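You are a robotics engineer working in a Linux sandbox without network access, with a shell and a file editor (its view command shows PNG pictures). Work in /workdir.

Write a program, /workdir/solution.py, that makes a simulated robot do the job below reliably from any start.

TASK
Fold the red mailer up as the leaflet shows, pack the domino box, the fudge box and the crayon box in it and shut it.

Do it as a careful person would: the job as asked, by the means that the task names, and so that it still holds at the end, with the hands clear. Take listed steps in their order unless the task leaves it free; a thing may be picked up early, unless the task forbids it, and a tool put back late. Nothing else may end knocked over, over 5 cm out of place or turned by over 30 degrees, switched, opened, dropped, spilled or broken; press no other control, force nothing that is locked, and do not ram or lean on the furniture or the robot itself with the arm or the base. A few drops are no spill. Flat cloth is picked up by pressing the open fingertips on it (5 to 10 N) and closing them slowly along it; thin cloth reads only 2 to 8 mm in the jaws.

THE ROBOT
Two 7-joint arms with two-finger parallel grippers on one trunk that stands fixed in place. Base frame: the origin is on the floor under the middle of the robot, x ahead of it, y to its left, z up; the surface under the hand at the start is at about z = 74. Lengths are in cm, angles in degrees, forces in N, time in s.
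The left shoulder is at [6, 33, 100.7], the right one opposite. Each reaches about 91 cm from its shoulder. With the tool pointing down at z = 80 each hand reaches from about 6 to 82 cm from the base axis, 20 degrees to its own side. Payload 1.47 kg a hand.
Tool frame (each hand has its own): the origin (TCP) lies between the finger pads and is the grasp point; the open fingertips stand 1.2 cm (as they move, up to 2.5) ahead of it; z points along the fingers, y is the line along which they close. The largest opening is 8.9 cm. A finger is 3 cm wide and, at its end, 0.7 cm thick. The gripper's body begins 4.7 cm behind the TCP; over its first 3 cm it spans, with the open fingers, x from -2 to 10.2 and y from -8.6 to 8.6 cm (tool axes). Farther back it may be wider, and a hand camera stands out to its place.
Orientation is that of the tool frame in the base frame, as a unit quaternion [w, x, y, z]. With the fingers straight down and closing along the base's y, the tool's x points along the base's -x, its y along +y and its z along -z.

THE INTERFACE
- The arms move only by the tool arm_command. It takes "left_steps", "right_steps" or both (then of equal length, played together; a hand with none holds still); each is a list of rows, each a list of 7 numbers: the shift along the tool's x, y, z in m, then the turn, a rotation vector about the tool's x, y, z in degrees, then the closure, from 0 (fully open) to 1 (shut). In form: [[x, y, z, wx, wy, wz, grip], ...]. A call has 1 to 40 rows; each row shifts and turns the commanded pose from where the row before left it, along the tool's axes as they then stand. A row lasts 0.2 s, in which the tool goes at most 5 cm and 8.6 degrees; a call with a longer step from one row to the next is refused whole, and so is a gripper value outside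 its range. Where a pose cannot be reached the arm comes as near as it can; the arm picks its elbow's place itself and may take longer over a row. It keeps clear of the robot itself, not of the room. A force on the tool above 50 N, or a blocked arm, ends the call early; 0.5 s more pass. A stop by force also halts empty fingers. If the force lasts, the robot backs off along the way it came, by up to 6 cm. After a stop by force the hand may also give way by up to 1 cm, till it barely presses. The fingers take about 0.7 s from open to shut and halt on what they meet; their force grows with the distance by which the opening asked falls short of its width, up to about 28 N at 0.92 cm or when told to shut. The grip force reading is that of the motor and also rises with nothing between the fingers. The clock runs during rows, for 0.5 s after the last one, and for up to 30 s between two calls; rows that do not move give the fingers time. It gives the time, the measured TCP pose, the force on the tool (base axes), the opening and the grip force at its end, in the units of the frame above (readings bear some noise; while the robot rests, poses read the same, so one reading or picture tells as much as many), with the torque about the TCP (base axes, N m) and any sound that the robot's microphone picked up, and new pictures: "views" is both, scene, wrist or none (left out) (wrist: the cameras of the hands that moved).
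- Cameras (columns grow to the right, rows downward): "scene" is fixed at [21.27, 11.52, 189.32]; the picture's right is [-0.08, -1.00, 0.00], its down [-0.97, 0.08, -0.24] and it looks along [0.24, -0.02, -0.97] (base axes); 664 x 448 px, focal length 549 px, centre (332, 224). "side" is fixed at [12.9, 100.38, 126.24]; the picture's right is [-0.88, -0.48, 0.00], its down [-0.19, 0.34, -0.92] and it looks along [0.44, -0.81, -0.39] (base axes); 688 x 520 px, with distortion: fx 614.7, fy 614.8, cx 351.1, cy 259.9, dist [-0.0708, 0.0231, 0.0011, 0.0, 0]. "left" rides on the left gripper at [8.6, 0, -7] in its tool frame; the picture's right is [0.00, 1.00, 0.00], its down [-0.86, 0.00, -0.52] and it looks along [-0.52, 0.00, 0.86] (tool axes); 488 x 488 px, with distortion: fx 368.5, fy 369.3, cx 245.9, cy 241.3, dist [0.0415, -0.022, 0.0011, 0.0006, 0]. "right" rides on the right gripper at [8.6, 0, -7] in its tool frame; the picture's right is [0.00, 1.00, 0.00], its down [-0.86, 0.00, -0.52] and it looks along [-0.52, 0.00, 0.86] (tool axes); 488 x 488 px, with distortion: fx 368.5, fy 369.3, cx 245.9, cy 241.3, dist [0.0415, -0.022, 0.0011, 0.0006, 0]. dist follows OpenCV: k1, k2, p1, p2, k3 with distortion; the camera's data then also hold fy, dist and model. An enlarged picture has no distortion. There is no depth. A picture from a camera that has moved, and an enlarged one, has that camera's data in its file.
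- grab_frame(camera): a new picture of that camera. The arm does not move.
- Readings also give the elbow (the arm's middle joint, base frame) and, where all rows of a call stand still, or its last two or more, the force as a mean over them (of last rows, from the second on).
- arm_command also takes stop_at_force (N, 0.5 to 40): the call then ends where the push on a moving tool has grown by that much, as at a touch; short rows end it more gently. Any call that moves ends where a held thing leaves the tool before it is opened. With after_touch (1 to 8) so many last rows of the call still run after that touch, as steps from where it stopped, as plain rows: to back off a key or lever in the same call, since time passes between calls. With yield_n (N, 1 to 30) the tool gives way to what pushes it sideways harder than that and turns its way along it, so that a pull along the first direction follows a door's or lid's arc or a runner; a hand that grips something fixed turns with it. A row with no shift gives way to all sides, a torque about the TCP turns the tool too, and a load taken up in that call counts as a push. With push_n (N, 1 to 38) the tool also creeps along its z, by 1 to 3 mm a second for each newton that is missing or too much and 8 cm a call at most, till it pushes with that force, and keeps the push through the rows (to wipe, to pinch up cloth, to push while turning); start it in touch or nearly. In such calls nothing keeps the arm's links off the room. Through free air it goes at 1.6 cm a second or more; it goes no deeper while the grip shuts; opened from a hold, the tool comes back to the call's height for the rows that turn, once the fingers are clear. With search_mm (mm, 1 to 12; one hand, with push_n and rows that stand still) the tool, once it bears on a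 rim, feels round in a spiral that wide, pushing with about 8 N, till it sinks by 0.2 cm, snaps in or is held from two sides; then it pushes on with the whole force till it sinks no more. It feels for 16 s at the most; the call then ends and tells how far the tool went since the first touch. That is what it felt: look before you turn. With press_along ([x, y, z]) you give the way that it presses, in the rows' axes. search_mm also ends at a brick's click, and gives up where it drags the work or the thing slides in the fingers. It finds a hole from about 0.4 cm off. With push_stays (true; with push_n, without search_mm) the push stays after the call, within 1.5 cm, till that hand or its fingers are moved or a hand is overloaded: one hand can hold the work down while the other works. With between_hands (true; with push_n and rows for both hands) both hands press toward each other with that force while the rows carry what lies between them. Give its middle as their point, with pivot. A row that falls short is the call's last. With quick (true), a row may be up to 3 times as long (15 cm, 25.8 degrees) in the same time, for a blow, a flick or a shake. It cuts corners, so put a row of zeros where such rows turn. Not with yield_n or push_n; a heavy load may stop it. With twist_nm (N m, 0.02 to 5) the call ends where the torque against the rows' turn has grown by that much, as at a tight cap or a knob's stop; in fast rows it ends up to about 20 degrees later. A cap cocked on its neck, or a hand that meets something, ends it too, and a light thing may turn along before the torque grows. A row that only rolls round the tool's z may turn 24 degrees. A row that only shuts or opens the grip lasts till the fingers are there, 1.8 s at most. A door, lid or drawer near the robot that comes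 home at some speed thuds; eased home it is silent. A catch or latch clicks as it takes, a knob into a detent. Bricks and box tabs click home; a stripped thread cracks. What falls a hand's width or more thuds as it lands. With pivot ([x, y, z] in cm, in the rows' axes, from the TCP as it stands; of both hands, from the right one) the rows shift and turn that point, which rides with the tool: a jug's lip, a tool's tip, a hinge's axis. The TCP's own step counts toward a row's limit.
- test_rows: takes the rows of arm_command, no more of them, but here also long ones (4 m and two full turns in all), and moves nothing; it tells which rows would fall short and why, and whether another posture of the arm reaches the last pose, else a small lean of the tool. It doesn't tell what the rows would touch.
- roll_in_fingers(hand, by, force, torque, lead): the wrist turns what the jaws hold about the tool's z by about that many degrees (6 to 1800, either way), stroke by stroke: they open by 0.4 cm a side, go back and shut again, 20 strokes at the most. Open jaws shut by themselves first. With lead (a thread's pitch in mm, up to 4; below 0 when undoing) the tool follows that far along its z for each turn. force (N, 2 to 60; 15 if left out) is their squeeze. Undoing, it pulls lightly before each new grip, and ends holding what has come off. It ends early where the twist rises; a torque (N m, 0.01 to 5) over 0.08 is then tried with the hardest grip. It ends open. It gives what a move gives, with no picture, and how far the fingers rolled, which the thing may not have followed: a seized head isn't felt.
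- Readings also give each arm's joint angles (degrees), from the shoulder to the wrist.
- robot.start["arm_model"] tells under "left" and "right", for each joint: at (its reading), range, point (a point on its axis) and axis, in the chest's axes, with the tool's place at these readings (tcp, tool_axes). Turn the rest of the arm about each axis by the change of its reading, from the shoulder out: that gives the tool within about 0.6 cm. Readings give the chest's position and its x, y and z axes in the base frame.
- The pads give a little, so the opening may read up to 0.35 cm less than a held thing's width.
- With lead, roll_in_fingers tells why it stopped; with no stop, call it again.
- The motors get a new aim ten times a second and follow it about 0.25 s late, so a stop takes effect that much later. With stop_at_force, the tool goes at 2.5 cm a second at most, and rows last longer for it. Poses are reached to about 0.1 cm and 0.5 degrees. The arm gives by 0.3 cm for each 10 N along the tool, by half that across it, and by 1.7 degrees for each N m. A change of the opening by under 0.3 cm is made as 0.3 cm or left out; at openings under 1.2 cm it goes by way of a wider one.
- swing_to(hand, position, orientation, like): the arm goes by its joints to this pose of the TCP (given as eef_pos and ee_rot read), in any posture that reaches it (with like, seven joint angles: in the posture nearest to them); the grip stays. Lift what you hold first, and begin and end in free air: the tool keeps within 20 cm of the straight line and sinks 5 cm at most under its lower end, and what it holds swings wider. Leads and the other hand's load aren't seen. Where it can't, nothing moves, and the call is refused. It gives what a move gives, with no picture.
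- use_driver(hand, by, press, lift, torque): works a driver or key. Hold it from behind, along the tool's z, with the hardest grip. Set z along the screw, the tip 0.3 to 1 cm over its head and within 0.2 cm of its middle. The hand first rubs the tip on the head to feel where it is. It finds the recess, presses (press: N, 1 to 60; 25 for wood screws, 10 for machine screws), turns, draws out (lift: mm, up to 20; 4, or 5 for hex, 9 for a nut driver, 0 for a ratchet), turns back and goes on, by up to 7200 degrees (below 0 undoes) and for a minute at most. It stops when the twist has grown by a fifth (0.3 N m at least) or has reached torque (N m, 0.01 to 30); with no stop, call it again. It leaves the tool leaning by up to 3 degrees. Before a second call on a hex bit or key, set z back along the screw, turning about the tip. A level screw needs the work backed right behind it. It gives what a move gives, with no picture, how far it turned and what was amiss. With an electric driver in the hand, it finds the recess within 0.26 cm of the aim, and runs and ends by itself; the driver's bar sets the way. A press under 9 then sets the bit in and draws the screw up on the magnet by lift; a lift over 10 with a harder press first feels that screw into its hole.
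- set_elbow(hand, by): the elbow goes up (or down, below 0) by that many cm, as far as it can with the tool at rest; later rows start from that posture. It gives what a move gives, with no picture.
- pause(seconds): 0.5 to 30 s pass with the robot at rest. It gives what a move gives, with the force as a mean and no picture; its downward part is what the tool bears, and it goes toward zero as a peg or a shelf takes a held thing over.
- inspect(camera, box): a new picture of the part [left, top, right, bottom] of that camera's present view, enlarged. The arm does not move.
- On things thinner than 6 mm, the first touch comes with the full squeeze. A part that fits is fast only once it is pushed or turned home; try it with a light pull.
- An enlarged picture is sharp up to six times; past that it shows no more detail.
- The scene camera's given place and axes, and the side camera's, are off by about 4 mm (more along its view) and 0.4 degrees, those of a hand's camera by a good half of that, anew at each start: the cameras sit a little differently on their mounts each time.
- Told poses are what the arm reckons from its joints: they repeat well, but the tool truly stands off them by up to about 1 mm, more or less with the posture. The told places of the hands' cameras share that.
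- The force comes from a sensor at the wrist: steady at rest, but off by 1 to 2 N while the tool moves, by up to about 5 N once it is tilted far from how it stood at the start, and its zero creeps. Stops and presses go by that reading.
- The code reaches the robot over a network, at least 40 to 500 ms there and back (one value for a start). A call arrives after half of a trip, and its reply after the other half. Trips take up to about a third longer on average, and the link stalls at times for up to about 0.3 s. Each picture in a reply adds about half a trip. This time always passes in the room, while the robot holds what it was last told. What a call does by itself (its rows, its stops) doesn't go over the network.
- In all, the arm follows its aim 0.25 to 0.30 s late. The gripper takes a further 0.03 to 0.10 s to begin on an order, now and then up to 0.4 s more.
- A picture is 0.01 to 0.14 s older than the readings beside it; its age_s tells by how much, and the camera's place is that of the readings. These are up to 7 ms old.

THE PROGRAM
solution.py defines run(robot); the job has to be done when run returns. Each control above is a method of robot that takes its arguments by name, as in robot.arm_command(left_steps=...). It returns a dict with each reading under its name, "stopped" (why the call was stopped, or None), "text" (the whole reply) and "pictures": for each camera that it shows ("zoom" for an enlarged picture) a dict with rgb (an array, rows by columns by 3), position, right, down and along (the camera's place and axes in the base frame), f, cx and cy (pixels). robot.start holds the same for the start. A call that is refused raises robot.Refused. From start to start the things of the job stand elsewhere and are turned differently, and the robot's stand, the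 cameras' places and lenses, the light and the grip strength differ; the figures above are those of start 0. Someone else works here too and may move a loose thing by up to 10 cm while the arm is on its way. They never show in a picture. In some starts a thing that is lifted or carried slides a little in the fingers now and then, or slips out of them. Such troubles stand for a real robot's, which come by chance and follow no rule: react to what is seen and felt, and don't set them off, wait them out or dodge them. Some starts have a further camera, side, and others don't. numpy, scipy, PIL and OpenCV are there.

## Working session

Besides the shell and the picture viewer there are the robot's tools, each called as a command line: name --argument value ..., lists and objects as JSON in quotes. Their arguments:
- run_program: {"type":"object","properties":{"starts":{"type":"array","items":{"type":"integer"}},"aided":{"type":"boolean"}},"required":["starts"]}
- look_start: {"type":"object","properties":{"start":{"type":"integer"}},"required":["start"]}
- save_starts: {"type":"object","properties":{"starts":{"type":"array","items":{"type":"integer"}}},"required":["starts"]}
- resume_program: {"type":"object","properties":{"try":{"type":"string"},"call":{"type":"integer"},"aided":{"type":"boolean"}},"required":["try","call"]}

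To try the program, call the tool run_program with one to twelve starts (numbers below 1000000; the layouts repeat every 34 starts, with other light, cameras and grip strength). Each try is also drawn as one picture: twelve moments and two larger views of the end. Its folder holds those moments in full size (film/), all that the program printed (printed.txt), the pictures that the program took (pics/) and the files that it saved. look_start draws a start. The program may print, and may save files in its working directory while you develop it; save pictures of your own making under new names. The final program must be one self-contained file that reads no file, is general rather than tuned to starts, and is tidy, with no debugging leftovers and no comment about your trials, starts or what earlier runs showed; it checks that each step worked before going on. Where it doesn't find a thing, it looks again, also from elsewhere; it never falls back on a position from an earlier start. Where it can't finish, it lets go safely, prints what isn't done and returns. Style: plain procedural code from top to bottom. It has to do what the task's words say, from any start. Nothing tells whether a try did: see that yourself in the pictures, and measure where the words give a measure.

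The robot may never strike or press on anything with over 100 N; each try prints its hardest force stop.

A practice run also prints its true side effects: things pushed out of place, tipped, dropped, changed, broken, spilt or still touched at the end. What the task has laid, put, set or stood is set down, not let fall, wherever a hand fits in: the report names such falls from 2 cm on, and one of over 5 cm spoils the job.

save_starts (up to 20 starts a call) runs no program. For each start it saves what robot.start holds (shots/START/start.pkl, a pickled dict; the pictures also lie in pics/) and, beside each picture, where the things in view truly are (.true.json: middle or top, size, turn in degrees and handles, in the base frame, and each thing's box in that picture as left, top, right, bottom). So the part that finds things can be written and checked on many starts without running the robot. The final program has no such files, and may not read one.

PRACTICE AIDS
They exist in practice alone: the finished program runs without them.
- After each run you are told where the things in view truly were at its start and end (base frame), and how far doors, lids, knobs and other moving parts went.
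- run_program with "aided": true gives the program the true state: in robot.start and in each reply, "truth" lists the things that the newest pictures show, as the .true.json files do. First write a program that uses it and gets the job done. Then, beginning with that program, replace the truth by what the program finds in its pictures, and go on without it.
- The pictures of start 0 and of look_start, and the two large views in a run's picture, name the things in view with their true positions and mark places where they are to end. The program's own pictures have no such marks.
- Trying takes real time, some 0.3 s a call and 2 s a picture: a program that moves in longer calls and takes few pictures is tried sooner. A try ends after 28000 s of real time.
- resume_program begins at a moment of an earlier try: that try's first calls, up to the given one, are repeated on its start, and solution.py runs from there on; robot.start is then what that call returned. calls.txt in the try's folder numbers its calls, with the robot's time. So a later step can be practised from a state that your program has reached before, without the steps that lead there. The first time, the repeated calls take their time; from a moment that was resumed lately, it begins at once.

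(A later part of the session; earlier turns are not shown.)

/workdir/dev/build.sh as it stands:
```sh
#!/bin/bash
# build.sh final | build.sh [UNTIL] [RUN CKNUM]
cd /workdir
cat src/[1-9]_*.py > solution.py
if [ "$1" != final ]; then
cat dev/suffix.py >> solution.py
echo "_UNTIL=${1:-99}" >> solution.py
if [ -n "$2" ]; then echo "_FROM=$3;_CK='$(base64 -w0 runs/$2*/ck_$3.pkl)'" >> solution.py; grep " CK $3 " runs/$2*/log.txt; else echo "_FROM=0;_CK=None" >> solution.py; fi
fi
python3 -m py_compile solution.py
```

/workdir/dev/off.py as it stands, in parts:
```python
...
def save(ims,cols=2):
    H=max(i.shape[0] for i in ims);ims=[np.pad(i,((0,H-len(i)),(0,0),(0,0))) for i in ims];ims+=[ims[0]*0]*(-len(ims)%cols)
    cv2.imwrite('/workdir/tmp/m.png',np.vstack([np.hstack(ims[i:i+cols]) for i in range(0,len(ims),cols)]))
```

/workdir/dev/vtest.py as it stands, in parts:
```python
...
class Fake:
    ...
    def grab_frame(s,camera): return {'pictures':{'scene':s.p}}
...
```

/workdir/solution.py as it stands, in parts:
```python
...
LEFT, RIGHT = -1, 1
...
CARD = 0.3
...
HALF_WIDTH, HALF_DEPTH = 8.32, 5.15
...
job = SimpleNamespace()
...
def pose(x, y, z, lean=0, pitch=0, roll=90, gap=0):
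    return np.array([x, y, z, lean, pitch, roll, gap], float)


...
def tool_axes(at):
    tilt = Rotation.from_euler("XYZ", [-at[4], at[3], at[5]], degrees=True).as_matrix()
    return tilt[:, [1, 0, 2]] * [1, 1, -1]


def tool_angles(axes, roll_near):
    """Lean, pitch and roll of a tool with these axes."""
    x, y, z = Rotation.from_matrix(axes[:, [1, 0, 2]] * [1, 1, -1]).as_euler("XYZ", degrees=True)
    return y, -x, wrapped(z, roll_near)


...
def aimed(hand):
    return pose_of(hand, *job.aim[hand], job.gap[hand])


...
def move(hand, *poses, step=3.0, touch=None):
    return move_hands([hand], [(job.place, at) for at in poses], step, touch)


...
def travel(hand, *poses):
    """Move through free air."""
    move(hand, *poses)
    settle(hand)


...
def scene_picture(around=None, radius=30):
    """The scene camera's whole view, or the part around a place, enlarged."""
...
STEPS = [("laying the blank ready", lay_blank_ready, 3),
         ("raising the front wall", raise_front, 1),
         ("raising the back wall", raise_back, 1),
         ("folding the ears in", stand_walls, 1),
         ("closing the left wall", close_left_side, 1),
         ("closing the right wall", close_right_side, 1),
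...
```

```bash
cd /workdir; python3 dev/sum.py 59.15 98-120 | cut -c1-260; python3 dev/sum.py 59.8 125-155 | cut -c1-220
```

```text
## 059_start15 Trouble while raising the back wall: stopped in row 8 (left hand): the force on the tool p
99 raise_back:958 |l[3.5 -4.1 7.2] g0.3 F[-1 1 0] M[-0.1 0.8] 0 t28 F52 B28
100 raise_back:959 |r[22.1 15. 10.] g0.0 F[0 0 0] M[-0.1 0.8] 0 t28
101 raise_back:960 |l[3.5 -6.1 2.] g0.3 F[1 -1 6] M[-0.1 0.2] 0 F59 B22
102 raise_back:961 |l[3.5 -5.2 2.3] g0.3 F[1 1 6] M[-0.2 0.2] 0 F84
103 fit [47.3 0.2 -90.3 25.3] len121 sh0.98 err[0.05, -0.06] -0.3
104 hold_down:342 |r[15. 0. 3.6] g0.0 F[0 0 1]
105 hold_down:343 |r[15. 0.1 0.5] g0.0 F[2 -5 13]
106 raise_back:968 |l[3.4 -5.4 2.2] g0.3 F[-1 -1 6] F80
107 let_go:347 |l[3.4 -5.5 2.2] g2.5 F[0 0 0] F68
108 let_go:348 |l[3.4 -7.1 10.8] g2.5 F[0 0 -1] F67
109 let_go:348 SW |l[3.5 -7.1 10.9] g2.5 F[0 0 0]
110 raise_back:970 |l[15.9 26.5 10.3] g0.0 F[-1 -6 8] M[-0.1 0.2] 0
111 raise_back:970 SW |l[15.9 26.5 10.2] g0.0 F[-1 -6 8] M[-0.1 0.2] 0
112 FAIL stopped in row 8 (left hand): the force on the tool passed its limit at 50 N (the readings are from after the stop); the commanded pose is now the measured one
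112 raise_back:971 |l[14.1 28.5 7.3] g0.0 F[-1 -5 6] M[-0.2 0.2] 0 stopped in row 8 (left hand): the force on the tool passed its limit at 50 N (the readings are from aft
113 let_go:347 |r[14.9 0.3 0.6] g1.6 F[0 -1 4] M[-0.2 0.3] 0
114 let_go:348 |r[20.8 0.2 7.3] g1.5 F[1 0 1] M[-0.2 0.6] 0 t21
115 let_go:348 SW |r[20.8 0.1 6.9] g1.5 F[0 0 1] M[-0.2 0.6] 0 t21
118 FAIL a pose is out of the arm's reach
118 let_go:347 |l[14.2 28.4 7.2] g1.5 F[-1 -2 0] M[-0.2 0.6] 0 t21 left hand out of reach, approached as far as the arm can: row 1 (row 1: the arm can't take that pose fr
## 059_start8 Trouble while closing the left wall: the left flap stays flat. Not done: closing the left 
125 stand_walls:1019 |r[8. 0.6 2.8] g3.0 F[1 0 1] stopped in row 5 (right hand): the force on the tool changed by as much as was asked; the commanded pose now lies on the
126 stand_walls:1021 |r[8. 0.6 2.8] g3.0 F[3 -1 7]
127 let_go:347 |l[2.2 -5.4 5.1] g3.0 F[0 1 1]
128 let_go:348 |l[8.7 -5.7 11.4] g3.0 F[0 1 0]
129 let_go:348 SW |l[8.6 -5.8 11.1] g3.0 F[0 1 1]
130 stand_walls:1023 |l[3.5 22.7 10.4] g0.0 F[0 1 1]
131 stand_walls:1024 |l[3.5 7.6 20.] g0.0 F[0 1 1] B87
132 pinch:335 |r[8. 0.6 2.8] g0.3 F[3 -1 8] rbe90
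133 pinch:336 |r[8. 0.6 2.8] g0.3 F[2 -1 8]
134 stand_walls:1026 |l[17.9 10.7 19.5] g0.0 F[-1 1 1]
135 stand_walls:1027 |l[22. 0. 16.] g0.0 F[0 1 1]
136 fit [48.2 0.7 -90.8 84.7] len67 sh0.90 err[-0.04, 0.11] 0.2
136 fit [48.2 0.7 -90.8 76.1] len49 sh0.67 err[-0.01, 0.08] 0.2
136 fit [48.2 0.7 -90.8 86.9] len67 sh0.90 err[-0.04, 0.11] 0.2
137 fold_ears:985 |l[12.8 -7.7 4.] g0.0 F[0 1 1]
138 fold_ears:986 |l[5.5 -3.6 4.] g0.0 F[1 2 1] lfe170
139 fold_ears:987 |l[12. -2.1 4.] g0.0 F[0 1 1] lfe89
140 fold_ears:996 |l[17. 8.4 4.] g0.0 F[0 1 1]
141 fold_ears:997 |l[4.8 3.7 3.] g0.0 F[1 -1 1] lbe172
142 fold_ears:998 |l[13. 2. 4.] g0.0 F[0 1 1] lbe90
143 fold_ears:999 |l[20.1 -0. 9.9] g0.0 F[0 1 1]
143 CK 4 t 347.6
143 ===== close_left_side
144 close_left_s:1103 |l[38. -2. 18.] g0.0 F[0 1 1]
145 start_side_c:1044 |r[1.4 0.5 13.6] g0.3 F[1 0 0] M[-2.5 -0.1] -0 t44
146 start_side_c:1045 |r[8. 0.6 2.8] g0.3 F[2 1 11]
147 fit [48.3 0.2 -90.9 88.9 8.] len70 sh0.88 err[0.46, 0.14] 0.1
147 fit [48.3 0.2 -90.9 87.4 8.] len70 sh0.88 err[0.46, 0.14] 0.1
147 fit [48.3 0.2 -90.9 90.4 8.] len70 sh0.88 err[0.46, 0.14] 0.1
147 fit [48.3 0.2 -90.9 88.9 8.] len69 sh0.88 err[0.46, 0.14] 0.1
147 fit [48.3 0.2 -90.9 88.9 8.1] len70 sh0.88 err[0.46, 0.14] 0.1
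147 FAIL the left flap stays flat
148 let_go:347 |l[38.5 -2.2 17.9] g1.5 F[0 1 1] M[-0.5 -0.1] -0
149 let_go:348 |l[40.9 -4.3 26.3] g1.5 F[0 1 0] M[-0.5 -0.1] -0
151 let_go:347 |r[7.5 0.6 2.7] g1.8 F[1 0 0] M[-0.5 -0.1] -0 F71 B65 rbe85
152 let_go:348 |r[7.6 -4.4 9.9] g1.8 F[1 0 0] M[-0.5 -0.1] -0 F68
153 let_go:348 SW |r[7.7 -4.3 10.] g1.8 F[1 0 0] M[-0.5 -0.1] -0
```

```bash
cd /workdir; grep -h "start_side_c" runs/059_start{2,3,8,14}/log.txt | cut -c1-160; grep -n -B3 -A2 REFUSED runs/059_start27/log.txt | cut -c1-260; ls runs/059_start8/film runs/059_start8/pics | tail -30
```

```text
131 close_left_s:1104>start_side_c:1044  |r[ 1.3  0.5 13.5] g0.3 F[-1  1  1] M[-2.7  0.1] 1 t44 
132 close_left_s:1104>start_side_c:1045  |r[7.9 0.5 2.5] g0.3 F[-2  0  4] 
167 close_right_:1115>start_side_c:1044  |l[ 0.9  0.4 14.2] g1.0 F[-1  0  1] M[ 2.5 -0.1] -0 t44 
168 close_right_:1115>start_side_c:1045  |l[8.  0.5 3.6] g1.0 F[ 0 -2  5] 
113 close_left_s:1104>start_side_c:1044  |r[ 1.5  0.5 13.5] g0.3 F[ 1 -1  2] M[-2.4  0. ] -1 t44 
114 close_left_s:1104>start_side_c:1045  |r[8.  0.6 2.8] g0.3 F[ 1 -1 10] 
140 close_right_:1115>start_side_c:1044  |l[ 0.8  0.4 14.1] g1.0 F[0 0 1] M[ 2.5 -0.2] 0 t44 
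141 close_right_:1115>start_side_c:1045  |l[8.  0.4 3.5] g1.0 F[ 1 -1  7] 
145 close_left_s:1104>start_side_c:1044  |r[ 1.4  0.5 13.6] g0.3 F[1 0 0] M[-2.5 -0.1] -0 t44 
146 close_left_s:1104>start_side_c:1045  |r[8.  0.6 2.8] g0.3 F[ 2  1 11] 
146 close_left_s:1104>start_side_c:1044  |r[ 1.4  0.6 13.6] g0.3 F[ 0 -1  3] M[-1.8  0.8] -4 t43 F81 B62 rbe86
147 close_left_s:1104>start_side_c:1045  |r[8.  0.8 2.8] g0.3 F[ 0  1 11] M[0.2 0.8] -3 t0 F92
609-519 survey:645>park:323  |l[  3.9 -11.3  18.1] g6.0 F[-1  0  0] 
610-520 survey:645>park:324 SW |l[ 58.5 -20.3  25.9] g6.0 F[0 0 1] 
611-521 survey:645>park:323  |r[ 2.9 -1.7 18. ] g0.0 F[ 0 -1  0] 
612:521 REFUSED swing_to survey:645>park:324 it found no way there; nothing moved
613-521 survey:645>park:324  |r[ 2.9 -1.7 18. ] g0.0 F[ 0 -1  0] 
614-522 withdraw:1319>park:324 SW |l[ 58.5 -20.2  25.9] g6.0 F[0 0 1] 
058_scene.json
058_scene.png
059_zoom.json
059_zoom.png
062_right.json
062_right.png
078_scene.json
078_scene.png
079_zoom.json
079_zoom.png
083_zoom.json
083_zoom.png
087_zoom.json
087_zoom.png
101_zoom.json
101_zoom.png
111_zoom.json
111_zoom.png
121_zoom.json
121_zoom.png
136_zoom.json
136_zoom.png
143_zoom.json
143_zoom.png
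154_zoom.json
154_zoom.png
170_zoom.json
170_zoom.png
183_zoom.json
183_zoom.png
```

View /workdir/runs/059_start15/film.png

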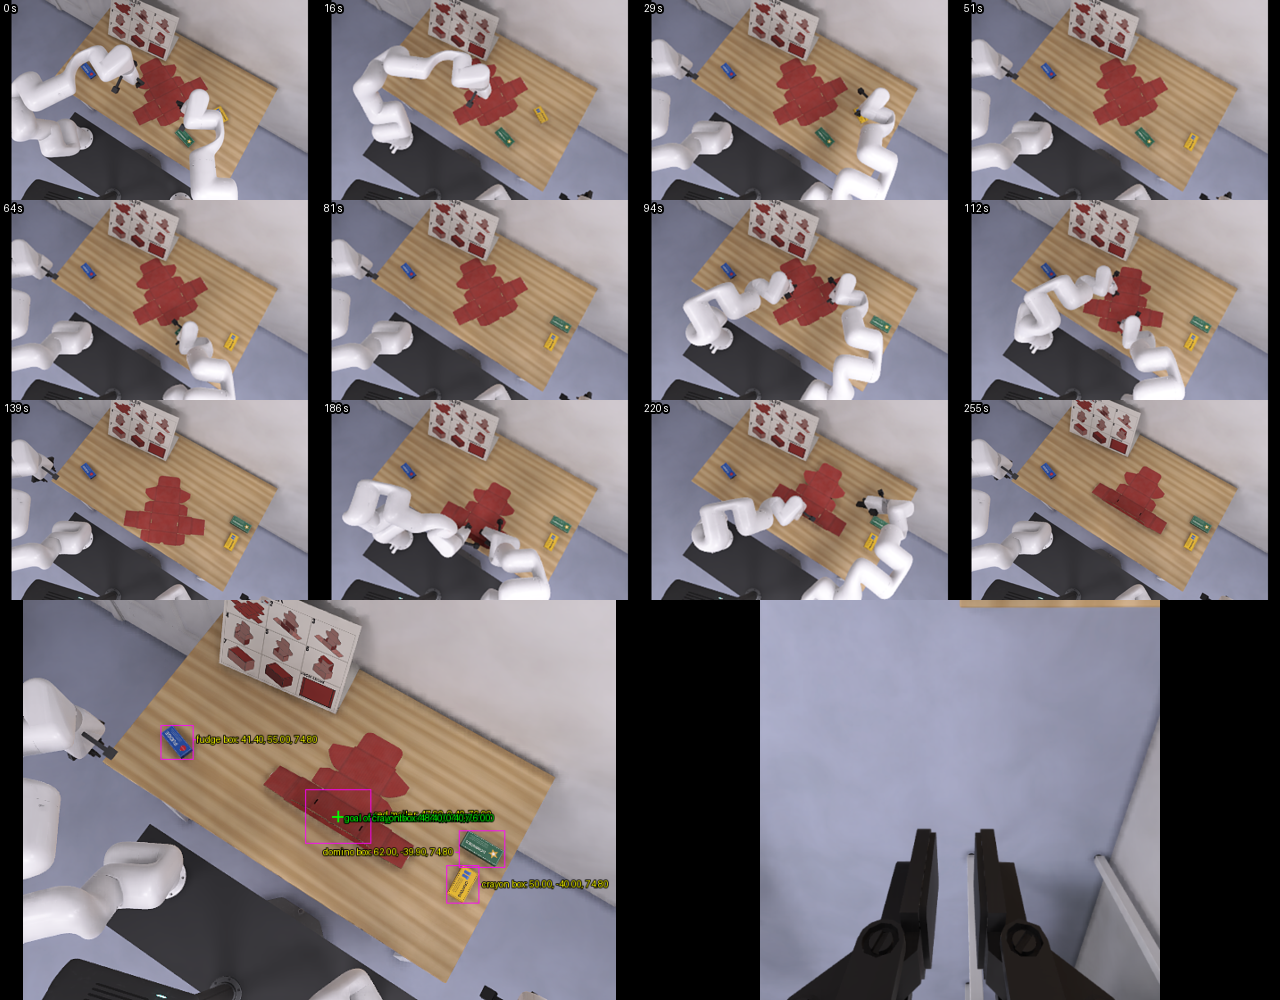

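View /workdir/runs/059_start8/pics/183_zoom.png

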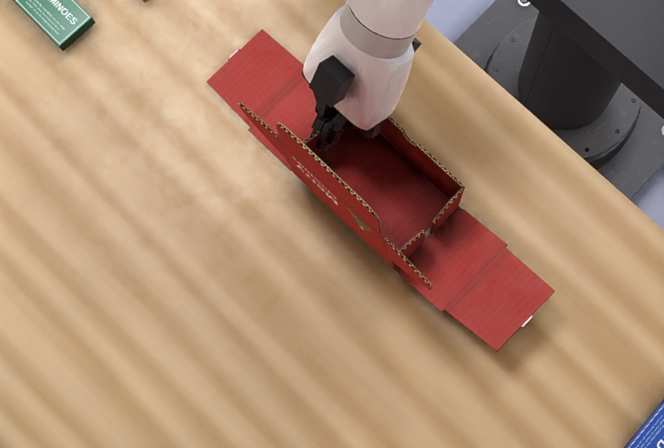

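```bash
cd /workdir; for d in runs/05[89]_start*; do echo -n "$d: "; grep -A1 "start_side_c:104[5]\|start_side_c:1043" $d/log.txt | grep " fit " | sed -E 's/.* ([0-9.]+) *\] len.*/\1/' | tr '\n' ' '; grep -o "[lr]O[0-9-]*" $d/log.txt | head -8 | tr '\n' ' '; echo; done; python3 dev/sum.py 59.14 122-175 | cut -c1-200
```

```text
runs/058_start13: 15.1 lO85 lO90 rO90 
runs/058_start17: 13.9 lO86 lO90 rO90 
runs/058_start2: 15.1 rO2 rO-0 lO85 lO90 rO90 
runs/058_start22: 17. lO85 lO90 rO90 
runs/058_start33: 17.5 rO2 rO-0 lO86 lO90 rO90 
runs/058_start4: 17.1 rO2 rO-0 lO86 lO90 rO90 
runs/059_start10: 20.4 lO86 lO90 rO90 
runs/059_start11: 16.5 rO2 rO-0 lO85 lO90 rO90 
runs/059_start12: 18.7 rO2 rO-0 lO85 lO90 rO90 
runs/059_start14: 16.2 rO2 rO-0 lO84 lO90 lO86 lO89 rO2 lO50 
runs/059_start15: 
runs/059_start2: 14.5 rO2 rO-0 lO85 lO90 lO89 lO90 rO90 
runs/059_start27: 
runs/059_start3: 18.5 rO2 rO-0 lO87 lO90 rO90 
runs/059_start6: 16.9 rO2 rO-0 lO17 lO84 lO90 rO85 rO90 
runs/059_start7: 16.8 rO2 rO-0 lO87 lO90 rO90 
runs/059_start8: 8. rO2 rO-0 
runs/059_start9: 23. lO85 lO90 rO90 
## 059_start14 Trouble while closing the left wall: the left wall's tab doesn't click home. Not done: clo
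122 fold_ears:999 |r[20.1 -0. 10.] g0.0 F[0 0 0] M[0.3 0.] -0
123 fit [47. 0.5 -90.1 55.] len118 sh1.00 err[-0.31, -0.07] -0.1
124 stand_walls:1016 |r[8.1 -3.1 9.2] g3.0 F[0 0 0] M[0.3 0.1] 0
125 stand_walls:1018 |r[8.1 0.6 3.2] g3.0 F[0 0 0] M[0.3 0.1] 0
126 stand_walls:1019 |r[8. 0.6 2.8] g3.0 F[1 0 2] M[0.2 0.1] 0 stopped in row 6 (right hand): the force on the tool changed by as much as was asked; the commanded pose no
127 stand_walls:1021 |r[8. 0.6 2.8] g3.0 F[2 -1 7] M[0.2 0.1] 0
128 let_go:347 |l[2.3 -5.2 5.] g3.0 F[0 0 0] M[0.2 0.1] 0
129 let_go:348 |l[8.7 -5.4 11.3] g3.0 F[-1 0 0] M[0.2 0.1] 0
130 let_go:348 SW |l[8.5 -5.5 11.1] g3.0 F[-1 0 0] M[0.2 0.1] 0
131 stand_walls:1023 |l[3.5 22.7 10.4] g0.0 F[-1 0 0] M[0.2 0.1] 0
132 stand_walls:1024 |l[3.5 7.5 20.] g0.0 F[0 0 0] M[0.2 0.1] 0 B87
133 pinch:335 |r[8. 0.7 2.7] g0.4 F[2 0 7] M[0.2 0.1] 0 F89 rfe93 rbe93
134 pinch:336 |r[8. 0.7 2.7] g0.4 F[2 0 7] M[0.2 0.1] 0
135 stand_walls:1026 |l[18. 10.7 19.5] g0.0 F[0 0 1] M[0.2 0.1] 0
136 stand_walls:1027 |l[22. -0. 16.] g0.0 F[0 0 0] M[0.2 0.1] 0
137 fit [47. 0.6 -89.9 88.4] len117 sh1.00 err[-0.3, -0.13] 0.1
138 fold_ears:985 |l[12.8 -7.8 4.] g0.0 F[0 0 0] M[0.2 0.1] 0
139 fold_ears:986 |l[5.6 -3.6 4.] g0.0 F[1 3 1] M[0.2 -0.1] 1 lfe172
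140 fold_ears:987 |l[12. -2.1 4.] g0.0 F[0 -1 1] M[0.2 0.] 1 lfe90
141 fold_ears:996 |l[17. 8.4 4.] g0.0 F[0 0 0] M[0.2 0.] 0
142 fold_ears:997 |l[4.8 3.7 3.] g0.0 F[0 -1 0] M[0.2 0.1] -0 lbe171
143 fold_ears:998 |l[13.1 2. 4.] g0.0 F[-1 0 0] M[0.2 0.1] -0 lbe88
144 fold_ears:999 |l[20.1 -0.1 9.9] g0.0 F[-1 0 0] M[0.2 0.1] -0
144 CK 4 t 325.1
144 ===== close_left_side
145 close_left_s:1103 |l[38.1 -2. 17.9] g0.0 F[0 0 0] J[-52 -23 31 143 38 56 -175] M[0.2 0.1] -0 rfe91
146 start_side_c:1044 |r[1.4 0.6 13.6] g0.3 F[0 -1 3] M[-1.8 0.8] -4 t43 F81 B62 rbe86
147 start_side_c:1045 |r[8. 0.8 2.8] g0.3 F[0 1 11] M[0.2 0.8] -3 F92
148 fit [47.6 0.6 -93.1 84. 16.2] len80 sh0.60 err[-0.24, -0.16] -0.1
148 fit [47.6 0.6 -93.1 82.5 16.2] len81 sh0.61 err[-0.23, -0.16] -0.1
148 fit [47.6 0.6 -93.1 85.5 16.2] len79 sh0.60 err[-0.24, -0.16] -0.1
148 fit [47.6 0.6 -93.1 84. 16.1] len80 sh0.60 err[-0.24, -0.16] -0.1
148 fit [47.6 0.6 -93.1 84. 16.2] len80 sh0.60 err[-0.24, -0.16] -0.1
149 close_side:1069 |l[26.9 0.3 2.4] g0.0 F[0 0 1] M[0.2 0.1] 0
150 close_side:1070 |l[12. 0.3 12.7] g4.5 F[0 -1 0] M[0.3 0.1] -0 lO84 lT6 lI6
151 close_side:1071 |l[6.9 0.4 8.1] g5.5 F[0 1 5] M[0.3 0.1] -0 lbe90 lO90 lT68 lI24
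152 close_side:1074 |l[7. 0.8 2.9] g4.8 F[0 0 8] M[0.3 0.1] 0 rfe93 lO86 lT85 lI34
153 close_side:1078 |l[6.9 0.8 2.5] g4.8 F[2 -2 17] M[0.3 0.1] 0 lbe88 lI47
154 close_side:1079 |l[6.7 0.8 1.5] g4.8 F[1 -4 23] M[0.3 0.1] 0 lbe90 lO89 lT94 lI70
155 close_side:1080 |l[7.2 0.5 2.6] g4.8 F[-7 0 -4] M[-0.4 -0.1] 1 t1 rfe90 rbe82 rO2
156 close_side:1082 |l[7.2 0.5 2.7] g4.8 F[-7 0 -4] M[-0.5 -0.1] 1 t1
157 close_side:1084 |l[7.2 0.4 2.5] g4.8 F[-3 0 -2] M[-0.3 -0.1] 1 t1
158 close_side:1082 |l[7.2 0.4 2.5] g4.8 F[-3 0 -2] M[-0.3 -0.1] 1 t1
159 close_side:1084 |l[7.2 0.4 2.5] g4.8 F[-3 0 -2] M[-0.3 -0.1] 1 t1
160 close_side:1082 |l[7.2 0.4 2.5] g4.8 F[-3 0 -2] M[-0.3 -0.1] 1 t1
161 close_side:1084 |l[7.2 0.4 2.5] g4.8 F[-3 0 -2] M[-0.3 -0.1] 1 t1
162 close_side:1082 |l[7.2 0.4 2.5] g4.8 F[-3 0 -2] M[-0.3 -0.1] 1 t1
163 close_side:1084 |l[7.2 0.4 2.5] g4.8 F[-3 0 -1] M[-0.3 -0.1] 1 t1
164 close_side:1082 |l[7.1 0.4 2.5] g4.8 F[-3 0 -2] M[-0.3 -0.1] 1 t1
165 close_side:1084 |l[7.1 0.4 2.5] g4.8 F[-3 0 -2] M[-0.3 -0.1] 1 t1
166 close_side:1085 |l[7.5 0.5 2.9] g4.8 F[-11 -1 0] M[-0.8 0.] 0 t1
167 close_side:1087 |l[7.6 0.6 3.9] g4.6 F[-10 -4 0] M[-0.8 0.2] -0 t2
168 close_side:1088 |l[7.5 0.6 4.] g4.5 F[-9 -3 0] M[-0.6 0.2] -1
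169 close_side:1089 |l[7.5 0.9 2.4] g4.8 F[-10 1 6] M[-0.5 0.2] -1
170 close_side:1090 |l[7.5 0.6 2.5] g4.8 F[-10 -2 0] M[-0.6 0.] -0 t1
171 close_side:1091 |l[7.2 0.5 2.5] g4.8 F[-3 0 0] M[-0.3 0.] 1 t1
172 close_side:1078 |l[7.1 0.9 2.1] g4.8 F[0 -1 7] M[-0.1 0.2] -1 rfe92
173 close_side:1079 |l[7.1 1.1 1.5] g4.8 F[4 -5 23] M[-0.1 0.2] -1
174 close_side:1080 |l[7.3 0.6 2.8] g4.8 F[-8 -1 0] M[-0.5 0.] -0 t2 rfe90
175 close_side:1082 |l[7.3 0.6 2.8] g4.8 F[-8 -1 0] M[-0.5 0.] -0 t2 lI72
```

```bash
cd /workdir; ls runs/059_start8/film; dev/build.sh 5 runs/059_start8 4; cat >> solution.py <<'E'

def _exp():
    travel(LEFT, pose(38, -2, 18, lean=15, pitch=-14, roll=130))
    holder=RIGHT
    rest = aimed(holder)
    crease = np.array([-HALF_WIDTH, 0, CARD / 2])
    arc = []
    for angle in range(0, 46, 5):
        turn = Rotation.from_euler("y", -angle, degrees=True).as_matrix()
        arc.append(pose(*(crease + turn @ (rest[:3] + (0, 0, 0.3) - crease)),
                        *tool_angles(turn @ tool_axes(rest), rest[5]), rest[6]))
    def show():
        for c in ('scene','left'):
            r=job.robot.grab_frame(camera=c)
            print(c,[(t['name'][11:],t.get('now'),np.round(t['centre'],1).tolist()) for t in r['truth'] if 'left' in t['name'] and 'wall' in t['name']])
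    show()
    move(holder, *arc)
    show()
    move(holder, *arc[::-1], rest)
    show()
    scene_picture(job.place,25)
    _sys.exit(0)
STEPS[4]=('x',_exp,1)
E
```

```text
00_0s.png
01_17s.png
02_36s.png
03_54s.png
04_76s.png
05_97s.png
06_120s.png
07_153s.png
08_201s.png
09_241s.png
10_300s.png
11_372s.pngbase64: 'runs/runs/059_start8*/ck_4.pkl': No such file or directory
grep: runs/runs/059_start8*/log.txt: No such file or directory
```

```bash
cd /workdir; cat dev/build.sh; sed -n '/^def _exp/,$p' solution.py > /tmp/hook.py; dev/build.sh 5 059_start8 4; (echo; cat /tmp/hook.py) >> solution.py; tail -5 solution.py
```

```text
#!/bin/bash
# build.sh final | build.sh [UNTIL] [RUN CKNUM]
cd /workdir
cat src/[1-9]_*.py > solution.py
if [ "$1" != final ]; then
cat dev/suffix.py >> solution.py
echo "_UNTIL=${1:-99}" >> solution.py
if [ -n "$2" ]; then echo "_FROM=$3;_CK='$(base64 -w0 runs/$2*/ck_$3.pkl)'" >> solution.py; grep " CK $3 " runs/$2*/log.txt; else echo "_FROM=0;_CK=None" >> solution.py; fi
fi
python3 -m py_compile solution.py
143 CK 4 t 347.6
    move(holder, *arc[::-1], rest)
    show()
    scene_picture(job.place,25)
    _sys.exit(0)
STEPS[4]=('x',_exp,1)
```

View /workdir/runs/059_start8/film/11_372s.png

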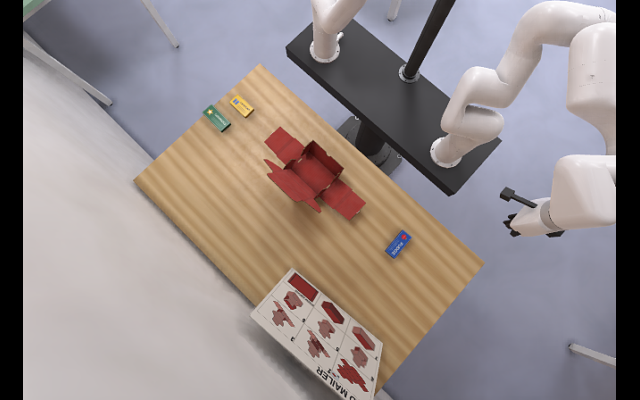

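resume_program --try "059_start8" --call 143 --aided true

```text
start 8: the program ran to its end; ended at 360 s after 10 calls; force stops 0; side effects: mailer front is still touched; mailer right front ear is still touched; mailer right back ear is still touched; picture: runs/060_start8/film.png
truly, at the start (base frame, cm): red mailer middle [50.3, 11.3, 74.1], turned -127.0 degrees; domino box middle [40.3, -27.3, 74.8], turned -20.0 degrees; red mailer inside top [50.6, 11.0, 74.3], turned -127.0 degrees; fudge box middle [46.4, 42.7, 74.8], turned 2.0 degrees; crayon box middle [63.4, -20.0, 74.8], turned 34.0 degrees; red mailer front wall middle [43.3, 16.6, 74.1], turned to -0.0 degrees (shut 90.0, open 0.0); red mailer left front ear middle [49.6, 24.7, 74.1], turned to -0.0 degrees (shut 90.0, open 0.0); red mailer right front ear middle [37.2, 8.4, 74.1], turned to -0.0 degrees (shut 90.0, open 0.0); red mailer left outer wall middle [57.5, 20.8, 74.1], turned to -0.0 degrees (shut 90.0, open 0.0); red mailer left wall top middle [60.0, 24.0, 74.1], turned to 0.0 degrees (shut 90.0, open 0.0); red mailer right outer wall middle [43.0, 1.7, 74.1], turned to -0.0 degrees (shut 90.0, open 0.0); red mailer right inner wall middle [38.2, -4.5, 74.1], turned to 0.0 degrees (shut 90.0, open 0.0); red mailer left inner wall middle [62.3, 27.1, 74.1], turned to 0.0 degrees (shut 90.0, open 0.0); red mailer back wall middle [57.3, 5.9, 74.1], turned to -0.0 degrees (shut 90.0, open 0.0); red mailer right wall top middle [40.6, -1.4, 74.1], turned to 0.0 degrees (shut 90.0, open 0.0); red mailer right back ear middle [50.9, -2.1, 74.1], turned to 0.0 degrees (shut 90.0, open 0.0)
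truly, at the end (base frame, cm): red mailer middle [48.2, 0.7, 74.2], turned -91.0 degrees; domino box middle [58.6, -43.4, 74.8], turned 88.0 degrees; red mailer inside top [48.6, 0.7, 74.3], turned -91.0 degrees; fudge box middle [46.4, 42.7, 74.8], turned 2.0 degrees; crayon box middle [48.0, -39.9, 74.8], turned 90.0 degrees; red mailer right front ear middle [45.0, -7.2, 77.8], turned to 89.8 degrees (shut 90.0, open 0.0); red mailer right back ear middle [51.1, -7.3, 77.8], turned to 89.8 degrees (shut 90.0, open 0.0); red mailer right outer wall middle [48.0, -11.3, 74.2], turned to 0.4 degrees (shut 90.0, open 0.0); red mailer right wall top middle [48.0, -15.2, 74.2], turned to 0.2 degrees (shut 90.0, open 0.0); red mailer front wall middle [42.9, 0.8, 77.8], turned to 87.5 degrees (shut 90.0, open 0.0); red mailer right lid wing middle [53.8, -9.2, 86.4], turned to 0.1 degrees (shut 90.0, open 0.0); red mailer back wall middle [53.6, 0.7, 77.9], turned to 86.6 degrees (shut 90.0, open 0.0); red mailer lid middle [53.9, 0.6, 86.5], turned to 1.3 degrees (shut 90.0, open 0.0); red mailer right inner wall middle [47.9, -19.1, 74.3], turned to -0.2 degrees (shut 90.0, open 0.0); red mailer left front ear middle [45.3, 8.8, 77.8], turned to 88.6 degrees (shut 90.0, open 0.0); red mailer left back ear middle [51.4, 8.7, 77.8], turned to 89.2 degrees (shut 90.0, open 0.0)
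truly, parts that move: red mailer front wall turns from 90 (shut) to 0 (open) degrees: -0 at the start, -0 to 88.1 on the way, 87.5 at the end; red mailer left front ear turns from 90 (shut) to 0 (open) degrees: -0 at the start, -0.4 to 170 on the way, 88.6 at the end; red mailer right front ear turns from 90 (shut) to 0 (open) degrees: -0 at the start, -0.4 to 172 on the way, 89.8 at the end; red mailer left outer wall turns from 90 (shut) to 0 (open) degrees: -0 at the start, -0 to 0.2 on the way, 0 at the end; red mailer left wall top turns from 90 (shut) to 0 (open) degrees: 0 at the start, 0 to 0 on the way, 0 at the end; red mailer right outer wall turns from 90 (shut) to 0 (open) degrees: -0 at the start, -0 to 2.5 on the way, 0.4 at the end; red mailer right inner wall turns from 90 (shut) to 0 (open) degrees: 0 at the start, -0.3 to 0 on the way, -0.2 at the end; red mailer left inner wall turns from 90 (shut) to 0 (open) degrees: 0 at the start, 0 to 0 on the way, 0 at the end
scene []
left []
scene []
left []
scene []
left []
```

```bash
cd /workdir; ls runs/060_start8/pics | grep png; python3 - <<'E'
from PIL import Image
import glob
f=sorted(glob.glob('/workdir/runs/060_start8/pics/*_left.png'))[-3:]
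im=Image.new('RGB',(488*3,488))
for i,x in enumerate(f): im.paste(Image.open(x),(488*i,0))
im.resize((1098,366)).save('/tmp/a.png')
E
cat dev/off.py; cat dev/fset.py; cat dev/ftest.py
```

```text
181_scene.png
182_left.png
184_scene.png
185_left.png
187_scene.png
188_left.png
189_zoom.png
import sys,json,glob,pickle
for f in sorted(glob.glob('/workdir/src/[1-9]_*.py')): exec(open(f).read())
np.set_printoptions(precision=2,suppress=True,linewidth=200)
def pic(run,n):
    f=sorted(glob.glob('/workdir/runs/%s/pics/*.png'%run))[n] if n<0 else glob.glob('/workdir/runs/%s/pics/%03d_*.png'%(run,n))[0]
    p=json.load(open(f[:-3]+'json'));p['rgb']=cv2.imread(f)[:,:,::-1].copy();p['position']=np.array(p['position']);return p
def ck(run,n): vars(job).update(pickle.load(open(glob.glob('/workdir/runs/%s/ck_%d.pkl'%(run,n))[0],'rb'))[0])
def show(p,place=None,folds=None,w=760):
    m=colour_masks(p);im=p['rgb'][:,:,::-1].copy();im[~m['table']&~m['red']]=im[~m['table']&~m['red']]*.5+[100,0,0]
    if place is not None:
        for s in mailer_solids(place,folds): cv2.polylines(im,[np.int32(project(p,s[:len(s)//2]).round())],True,(255,255,255),1)
    for x,y in outline_pixels(m['red'],m['table']): cv2.circle(im,(int(x),int(y)),1,(0,255,0),-1)
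    return cv2.resize(im,(w,int(im.shape[0]*w/im.shape[1])))
def save(ims,cols=2):
    H=max(i.shape[0] for i in ims);ims=[np.pad(i,((0,H-len(i)),(0,0),(0,0))) for i in ims];ims+=[ims[0]*0]*(-len(ims)%cols)
    cv2.imwrite('/workdir/tmp/m.png',np.vstack([np.hstack(ims[i:i+cols]) for i in range(0,len(ims),cols)]))
# builds tmp/fset.pkl: (run, stage, png, true place, folds, springy, creases)
exec(open('/workdir/dev/off.py').read())
import os
out=[]
for d in sorted(glob.glob('/workdir/runs/0[4-9]*')):
    if int(d.split('/')[-1][:3])<49 or not os.path.exists(d+'/ck_2.pkl') or not os.path.exists(d+'/ck_1.pkl'): continue
    calls=[int(re.match(r'\D*(\d+)',l)[1]) for l in open(d+'/calls.txt') if 'inspect' in l]
    png=dict(zip(calls,sorted(glob.glob(d+'/pics/*zoom.png'))))
    stage,k,last=1,0,None
    for l in open(d+'/log.txt'):
        n=int(l.split()[0])
        if ' CK ' in l: stage+=1;k=0
        m=re.search(r'fit \[(.*?)\].*err\[(.*), (.*)\] (.*)',l)
        if not m or n==last or n not in png: continue
        last=n;k+=1
        v=np.array(m[1].split(),float);yaw=v[2]-float(m[4]);true=np.r_[to_base(-np.array([float(m[2]),float(m[3])]),(v[0],v[1],yaw)),yaw]
        F,S,C={}, {}, ()
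        if stage>1: j=pickle.load(open(d+'/ck_%d.pkl'%(8 if stage==8 else stage-1),'rb'))[0];F=dict(j['folds']);S={} if stage<4 else {'back':LOOSE} if stage==4 else {'back':HELD} if stage<8 else {'lid':LOOSE,'tuck':LOOSE}
        if stage==2: F['front']=60
        elif stage==4 and k==1: F['front']=88
        elif stage in(5,6): C=(('left outer','right outer')[stage-5],);F[C[0]]=18
        elif stage==7 and k<3: F['right wing']=90*(k>1)
        elif stage in(8,10,12) and k==1 or stage==9 and k==2: pass
        else: continue
        out.append((d[14:],stage+k/10,png[n],true,F,S,C))
pickle.dump(out,open('/workdir/tmp/fset.pkl','wb'));print(len(out),sorted({o[0] for o in out}))
exec(open('/workdir/dev/off.py').read())
import time,collections
from multiprocessing import Pool
cv2.setNumThreads(1)
if len(sys.argv)>1: exec(open(sys.argv[1]).read())
S=pickle.load(open('/workdir/tmp/fset.pkl','rb'))
def one(run):
    out=[]
    for r,st,f,true,F,Sp,C in S:
        if r!=run: continue
        p=json.load(open(f[:-3]+'json'));p['rgb']=cv2.imread(f)[:,:,::-1].copy();p['position']=np.array(p['position'])
        job.folds,job.springy=F,Sp
        if st==2.1: job.calibration=fit_mailer(p,true).place,true;continue
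        s=fit_mailer(corrected(p),true+[.3,-.3,1],*C)
        out.append((run,st,*(np.r_[from_base(s.place[:2],true),s.place[2]-true[2],s.share] if s else [9,9,9,0])))
    return out
t=time.time()
R=sum(Pool(2).map(one,sorted({s[0] for s in S})),[])
for st in sorted({r[1] for r in R}):
    a=np.array([r[2:] for r in R if r[1]==st]);g=a[a[:,3]>0]
    print(st,len(a),'none',len(a)-len(g),'mean',g.mean(0),'max',np.abs(g[:,:3]).max(0),'minshare %.2f'%g[:,3].min())
for r in sorted(R,key=lambda r:-max(abs(r[2]),abs(r[3])))[:5]: print(r[0],r[1],np.array(r[2:]))
print('%.0f s'%(time.time()-t))
```

View /tmp/a.png

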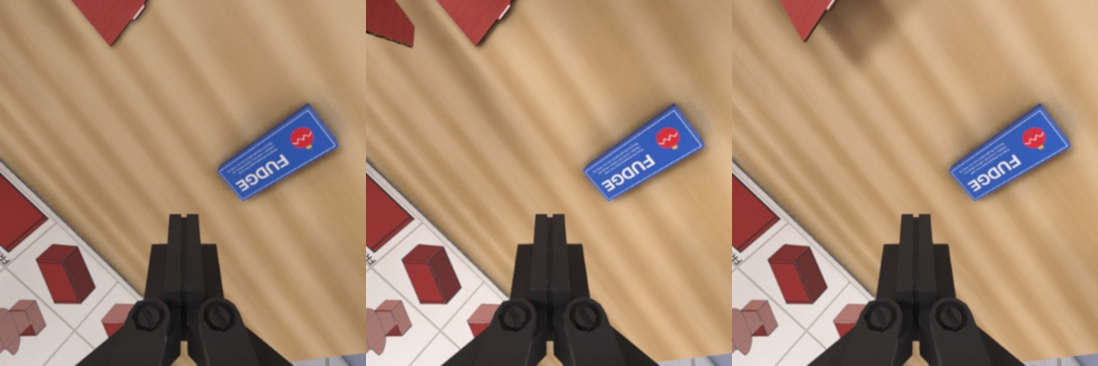

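```bash
cd /workdir; grep " CK " runs/059_start6/log.txt | tr '\n' ' '; python3 dev/sum.py 59.6 168-232 | cut -c1-170
```

```text
104 CK 1 t 212.3 112 CK 2 t 229.8 132 CK 3 t 298.0 167 CK 4 t 397.9 190 CK 5 t 445.5 224 CK 6 t 506.6 ## 059_start6 Trouble while folding the lid's wings: the fingers missed the right wing. Not done: foldin
168 close_left_s:1103 |l[38.1 -2. 18.] g0.0 F[0 0 0]
169 start_side_c:1044 |r[1.2 0.3 13.7] g0.3 F[1 -2 3] M[-1.9 0.5] -3 t43 F80 B61 rfe93 rbe85
170 start_side_c:1045 |r[8. 0.7 2.9] g0.3 F[-2 3 10] M[-0. 0.4] -0 t1 F89 rfe90
171 fit [47.9 0.3 -91.4 84. 16.9] len69 sh0.57 err[0.0, 0.08] -0.4
171 fit [47.9 0.3 -91.4 82.5 16.9] len69 sh0.57 err[0.01, 0.08] -0.4
171 fit [47.9 0.3 -91.4 85.5 16.7] len69 sh0.57 err[0.0, 0.09] -0.4
171 fit [47.9 0.3 -91.4 84. 16.9] len69 sh0.57 err[0.0, 0.08] -0.4
171 fit [47.9 0.3 -91.4 84. 17.] len69 sh0.57 err[0.0, 0.08] -0.4
172 close_side:1069 |l[27. 0.3 2.4] g0.0 F[0 1 0] M[-0. 0.3] 0 rbe82 lO17
173 close_side:1070 |l[12. 0.3 12.6] g4.6 F[0 0 -1] M[0.2 0.3] -1 lO84 lT7 lI6
174 close_side:1071 |l[6.9 0.4 8.] g5.4 F[0 1 1] M[0.2 0.3] -1 F90 lO90 lT82 lI11
175 close_side:1074 |l[7. 0.8 2.6] g3.8 F[-1 0 1] M[0.2 0.3] -1 lT94 lI62
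176 close_side:1078 |l[7. 0.8 1.6] g3.8 F[-1 0 0] M[0.2 0.3] -1 lI66
177 close_side:1079 |l[6.9 0.8 1.4] g3.8 F[3 -7 20] M[0.2 0.3] -1 lbe91
178 close_side:1080 |l[7.5 0.7 2.7] g2.7 F[-5 0 -1] M[-0. 0.2] 0 lbe89 lI71
179 close_side:1082 |l[7.9 0.9 2.7] g1.0 F[3 -1 2] M[0.1 0.3] -1 lT70 lI110
180 close_side:1085 |l[8. 0.8 2.6] g1.4 F[-1 0 -1] M[0.1 0.3] -1 lT78 lI102
181 close_side:1087 |l[8.1 0.8 3.6] g1.4 F[-1 0 -2] M[0.1 0.2] -0 lI100
182 close_side:1088 |l[8. 0.8 3.6] g1.0 F[-3 0 -1] M[-0. 0.2] -0 lT79
183 close_side:1089 |l[8. 1.2 2.5] g1.0 F[1 -2 13] M[-0. 0.3] -0 lT81 heard: click
184 close_side:1090 |l[8. 1. 2.4] g1.0 F[-2 2 1] M[-0. 0.2] 0
185 close_side:1091 |l[8. 0.9 2.4] g3.0 F[0 0 0] lI98
186 let_go:347 |l[8. 0.9 2.4] g3.0 F[0 0 -1]
187 let_go:348 |l[8. -1.3 11.2] g3.0 F[0 0 -1]
188 close_side:1095 |l[7.7 0.1 8.5] g0.0 F[0 0 -1]
189 close_side:1096 |l[7.6 0.1 7.9] g0.0 F[1 -5 13] lT92 lI87
190 close_side:1097 |l[7.7 0. 9.9] g0.0 F[0 0 -1]
190 CK 5 t 445.5
190 ===== close_right_side
191 close_right_:1110 |l[8. 0.4 10.] g4.0 F[0 0 0]
192 close_right_:1111 |l[8. 0.4 3.6] g4.0 F[0 0 0]
193 pinch:335 |l[8. 0.5 3.5] g1.0 F[-1 0 -1] rbe81
194 pinch:336 |l[8. 0.5 3.4] g1.0 F[1 -2 6]
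195 let_go:347 |r[8.1 0.6 2.8] g3.0 F[0 -1 0] rbe76
196 let_go:348 |r[8.1 -4.2 10.1] g3.0 F[0 -1 1]
197 close_right_:1114 |r[37.9 -2. 18.2] g0.0 F[0 -1 0]
198 close_right_:1114 SW |r[38. -2.1 18.] g0.0 F[0 -1 0]
199 start_side_c:1044 |l[0.9 0.5 14.1] g1.0 F[0 0 -1] M[2.6 -0.] 1 t44
200 start_side_c:1045 |l[8. 0.5 3.4] g1.0 F[0 -1 4]
201 close_right_:1116 |l[8. 0.5 3.4] g1.8 F[0 0 -1]
202 close_right_:1117 |l[8. 0.5 3.4] g1.8 F[0 0 -1]
203 pinch:335 |l[8.1 0.5 3.5] g1.0 F[0 0 1] lI89
204 pinch:336 |l[8. 0.5 3.5] g1.0 F[1 -2 6]
205 fit [47.6 0.3 -90.4 84. 16.8] len54 sh0.50 err[-0.03, 0.13] -0.4
205 fit [47.6 0.3 -90.4 82.5 16.9] len55 sh0.51 err[-0.02, 0.12] -0.4
205 fit [47.6 0.3 -90.5 85.5 17.1] len54 sh0.51 err[-0.01, 0.13] -0.5
205 fit [47.6 0.3 -90.4 84. 16.7] len54 sh0.50 err[-0.04, 0.13] -0.4
205 fit [47.6 0.3 -90.4 84. 16.8] len54 sh0.50 err[-0.03, 0.13] -0.4
206 close_side:1069 |r[26.9 0.3 2.4] g0.0 F[0 -1 0] M[-0. 0.2] 1
207 close_side:1070 |r[12. 0.3 12.6] g4.5 F[1 0 1] M[-0.1 0.2] 0 rO85 rT6 rI6
208 close_side:1071 |r[6.9 0.3 8.] g5.5 F[0 0 2] M[-0. 0.2] 1 rbe90 rO90 rT81 rI12
209 close_side:1074 |r[7. 0.7 2.5] g3.8 F[-2 -1 0] M[-0. 0.2] 0 rT93 rI62
210 close_side:1078 |r[6.9 0.8 1.7] g3.7 F[-1 -1 1] M[-0. 0.2] 0 rI64
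211 close_side:1079 |r[6.7 0.7 1.3] g3.7 F[3 -6 21] M[-0. 0.2] 0 rbe91
212 close_side:1080 |r[7.5 0.8 2.7] g2.7 F[-3 0 1] M[0.1 0.2] 0 rbe89 rI71
213 close_side:1082 |r[7.9 0.9 2.8] g1.0 F[4 -2 7] M[-0.1 0.3] 1 rT70 rI110
214 close_side:1085 |r[8. 0.8 2.7] g1.3 F[0 -1 0] M[-0.1 0.2] 0 rT78 rI102
215 close_side:1087 |r[8. 0.8 3.7] g1.3 F[0 -1 0] M[-0.1 0.2] 0
216 close_side:1088 |r[8. 0.8 3.7] g1.0 F[-1 -1 0] M[-0. 0.2] 0
217 close_side:1089 |r[7.9 1.1 2.4] g1.0 F[3 -3 16] M[-0. 0.2] 0 rT80 rI100 heard: click
218 close_side:1090 |r[8. 0.9 2.4] g1.0 F[0 0 0]
219 close_side:1091 |r[8. 0.8 2.4] g3.0 F[0 -1 1]
220 let_go:347 |r[8. 0.8 2.4] g3.0 F[0 -1 0]
221 let_go:348 |r[8. -1.3 11.2] g3.0 F[0 -1 0]
222 close_side:1095 |r[7.6 0. 8.5] g0.0 F[0 -1 1]
223 close_side:1096 |r[7.5 0.1 7.8] g0.0 F[4 -5 15] rT92 rI87
224 close_side:1097 |r[7.7 0.1 9.9] g0.0 F[0 -1 0] M[-0. 0.2] 0
224 CK 6 t 506.6
224 ===== fold_wings
225 fold_wing:1131 |r[22. 0.1 14.] g5.1 F[0 -1 0]
226 fit [47.6 0.3 -90.5 84.] len29 sh0.36 err[-0.01, 0.14] -0.5
226 fit [48.7 -0. -82. 82.5] len18 sh0.23 err[0.33, 1.22] 8.0
226 fit [47.6 0.3 -90.5 85.5] len29 sh0.35 err[-0.0, 0.14] -0.5
227 fold_wing:1133 |r[12.3 10.6 11.1] g5.1 F[0 -1 0]
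228 fold_wing:1134 |r[3.5 4.9 11.1] g2.4 F[1 -2 0] L-2 rW139
229 fold_wing:1135 |r[3.4 5. 11.2] g0.0 F[1 -1 0] M[-0. 0.2] 1 rW129
230 fold_wing:1136 |r[3.4 5. 11.2] g0.0 F[1 -1 0] M[-0. 0.2] 1
230 FAIL the fingers missed the right wing
231 let_go:347 |l[8. 0.5 3.5] g2.4 F[0 1 -1] M[-0.6 1.] 7 lT90 rW84
232 let_go:348 |l[8.1 -1.8 12.] g2.4 F[0 1 -1] M[-0.6 1.1] 8 rW80
```

```bash
cd /workdir; python3 dev/sum.py 59.7 270-298 | cut -c1-200; for d in runs/059_start{2,10,3,7,9,11,12}; do grep "shut_lid" $d/log.txt | grep -oE " (L|T)[0-9]+" | tr -d '\n'; echo; done
```

```text
## 059_start7 The mailer is folded, packed and shut. 
270 lower_into_m:1198 |r[24. -5. 12.] g5.5 F[0 0 0] M[-0. 0.] -1
270 CK 11 t 598.8
270 ===== shut_lid
275 fit [47.9 0.3 -86.8 -34.3 38.1] len55 sh0.87 err[0.03, -0.01] 1.2
275 fit [47.9 0.3 -86.9 -51.3 35.2] len42 sh0.66 err[0.05, -0.02] 1.1
275 fit [47.9 0.3 -86.9 -43.9 58.4] len55 sh0.87 err[0.04, -0.02] 1.1
275 fit [47.9 0.3 -86.8 -34.3 38.] len55 sh0.87 err[0.03, -0.01] 1.2
275 fit [47.9 0.3 -86.9 -38.9 47.2] len56 sh0.88 err[0.04, -0.02] 1.1
276 fit [47.9 0.3 -86.8 -34.6 38.6] len55 sh0.87 err[0.04, -0.02] 1.2
276 fit [47.9 0.2 -87. -51.4 35.1] len42 sh0.66 err[0.05, -0.03] 1.0
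276 fit [47.9 0.3 -86.9 -39.2 47.7] len55 sh0.87 err[0.05, -0.02] 1.1
276 fit [47.9 0.3 -86.8 -34.5 38.6] len55 sh0.87 err[0.04, -0.02] 1.2
276 fit [47.9 0.3 -86.9 -39.3 47.9] len55 sh0.87 err[0.05, -0.02] 1.1
277 brace_mailer:1252 |l[11.2 0.3 5.5] g0.0 F[1 0 1] M[-0.6 0.] -1
278 brace_mailer:1253 |l[8.6 0.3 5.6] g0.0 F[1 0 1] lT91 lI88
279 brace_mailer:1254 |l[7.9 -1. 10.] g0.0 F[1 0 0]
280 brace_mailer:1255 |l[7.7 -1. 8.] g0.0 F[2 -4 14] lbe90
281 shut_lid:1273 |r[1.2 15. 19.8] g5.3 F[2 1 2] M[0.8 2.5] 15 t13 L-46 T87
282 shut_lid:1273 SW |r[1.2 15. 19.8] g5.4 F[2 1 2] M[0.8 2.5] 16 t12
285 shut_lid:1274 |r[1. -1.6 9.7] g5.0 F[-1 1 0] M[0.6 5.2] 22 t22 L26 lT94 lI87 lW96
286 shut_lid:1275 |r[-0. -3.7 6.6] g5.9 F[-1 0 -1] M[1.5 3.9] 14 t19 lW93
287 shut_lid:1276 |r[-0. -3.7 12.7] g5.9 F[0 0 0] M[1.6 3.9] 14 t19 T19
288 shut_lid:1277 |l[7.9 -1. 12.5] g0.0 F[1 0 1] M[1.3 4.] 14 L18 T16
291 shut_lid:1279 |r[16. 0. 12.2] g8.9 F[0 0 0] M[1.3 4.] 14
292 shut_lid:1279 SW |r[16. -0. 12.] g8.9 F[0 0 0] M[1.3 4.] 14
293 fit [51.8 -1.6 -72.2 90. 90.] len46 sh0.70 err[0.16, -0.24] 0.8
293 fit [51.8 -1.6 -72.2 86.7 88.5] len46 sh0.70 err[0.16, -0.24] 0.8
293 fit [51.8 -1.6 -72.2 100.5 90.] len46 sh0.70 err[0.16, -0.24] 0.8
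293 fit [51.8 -1.6 -72.2 99.8 77.1] len46 sh0.70 err[0.16, -0.24] 0.8
293 fit [51.8 -1.6 -72.2 90. 100.5] len46 sh0.70 err[0.16, -0.24] 0.8
293 CK 12 t 655.4
295 let_go:347 |r[16. -0. 12.] g8.9 F[0 0 0] M[1.3 4.] 14
296 let_go:348 |r[24.2 -0.1 15.8] g8.9 F[0 0 0] M[1.3 4.] 14
 L71 T110 L91 T89
 L69 T114 L91 T89
 L70 T109 L91 T89
 T87 L26 T19 L18 T16
 L70 T111 L92 T88
 L67 T111 L91 T89
 L64 T107 L91 T89
```

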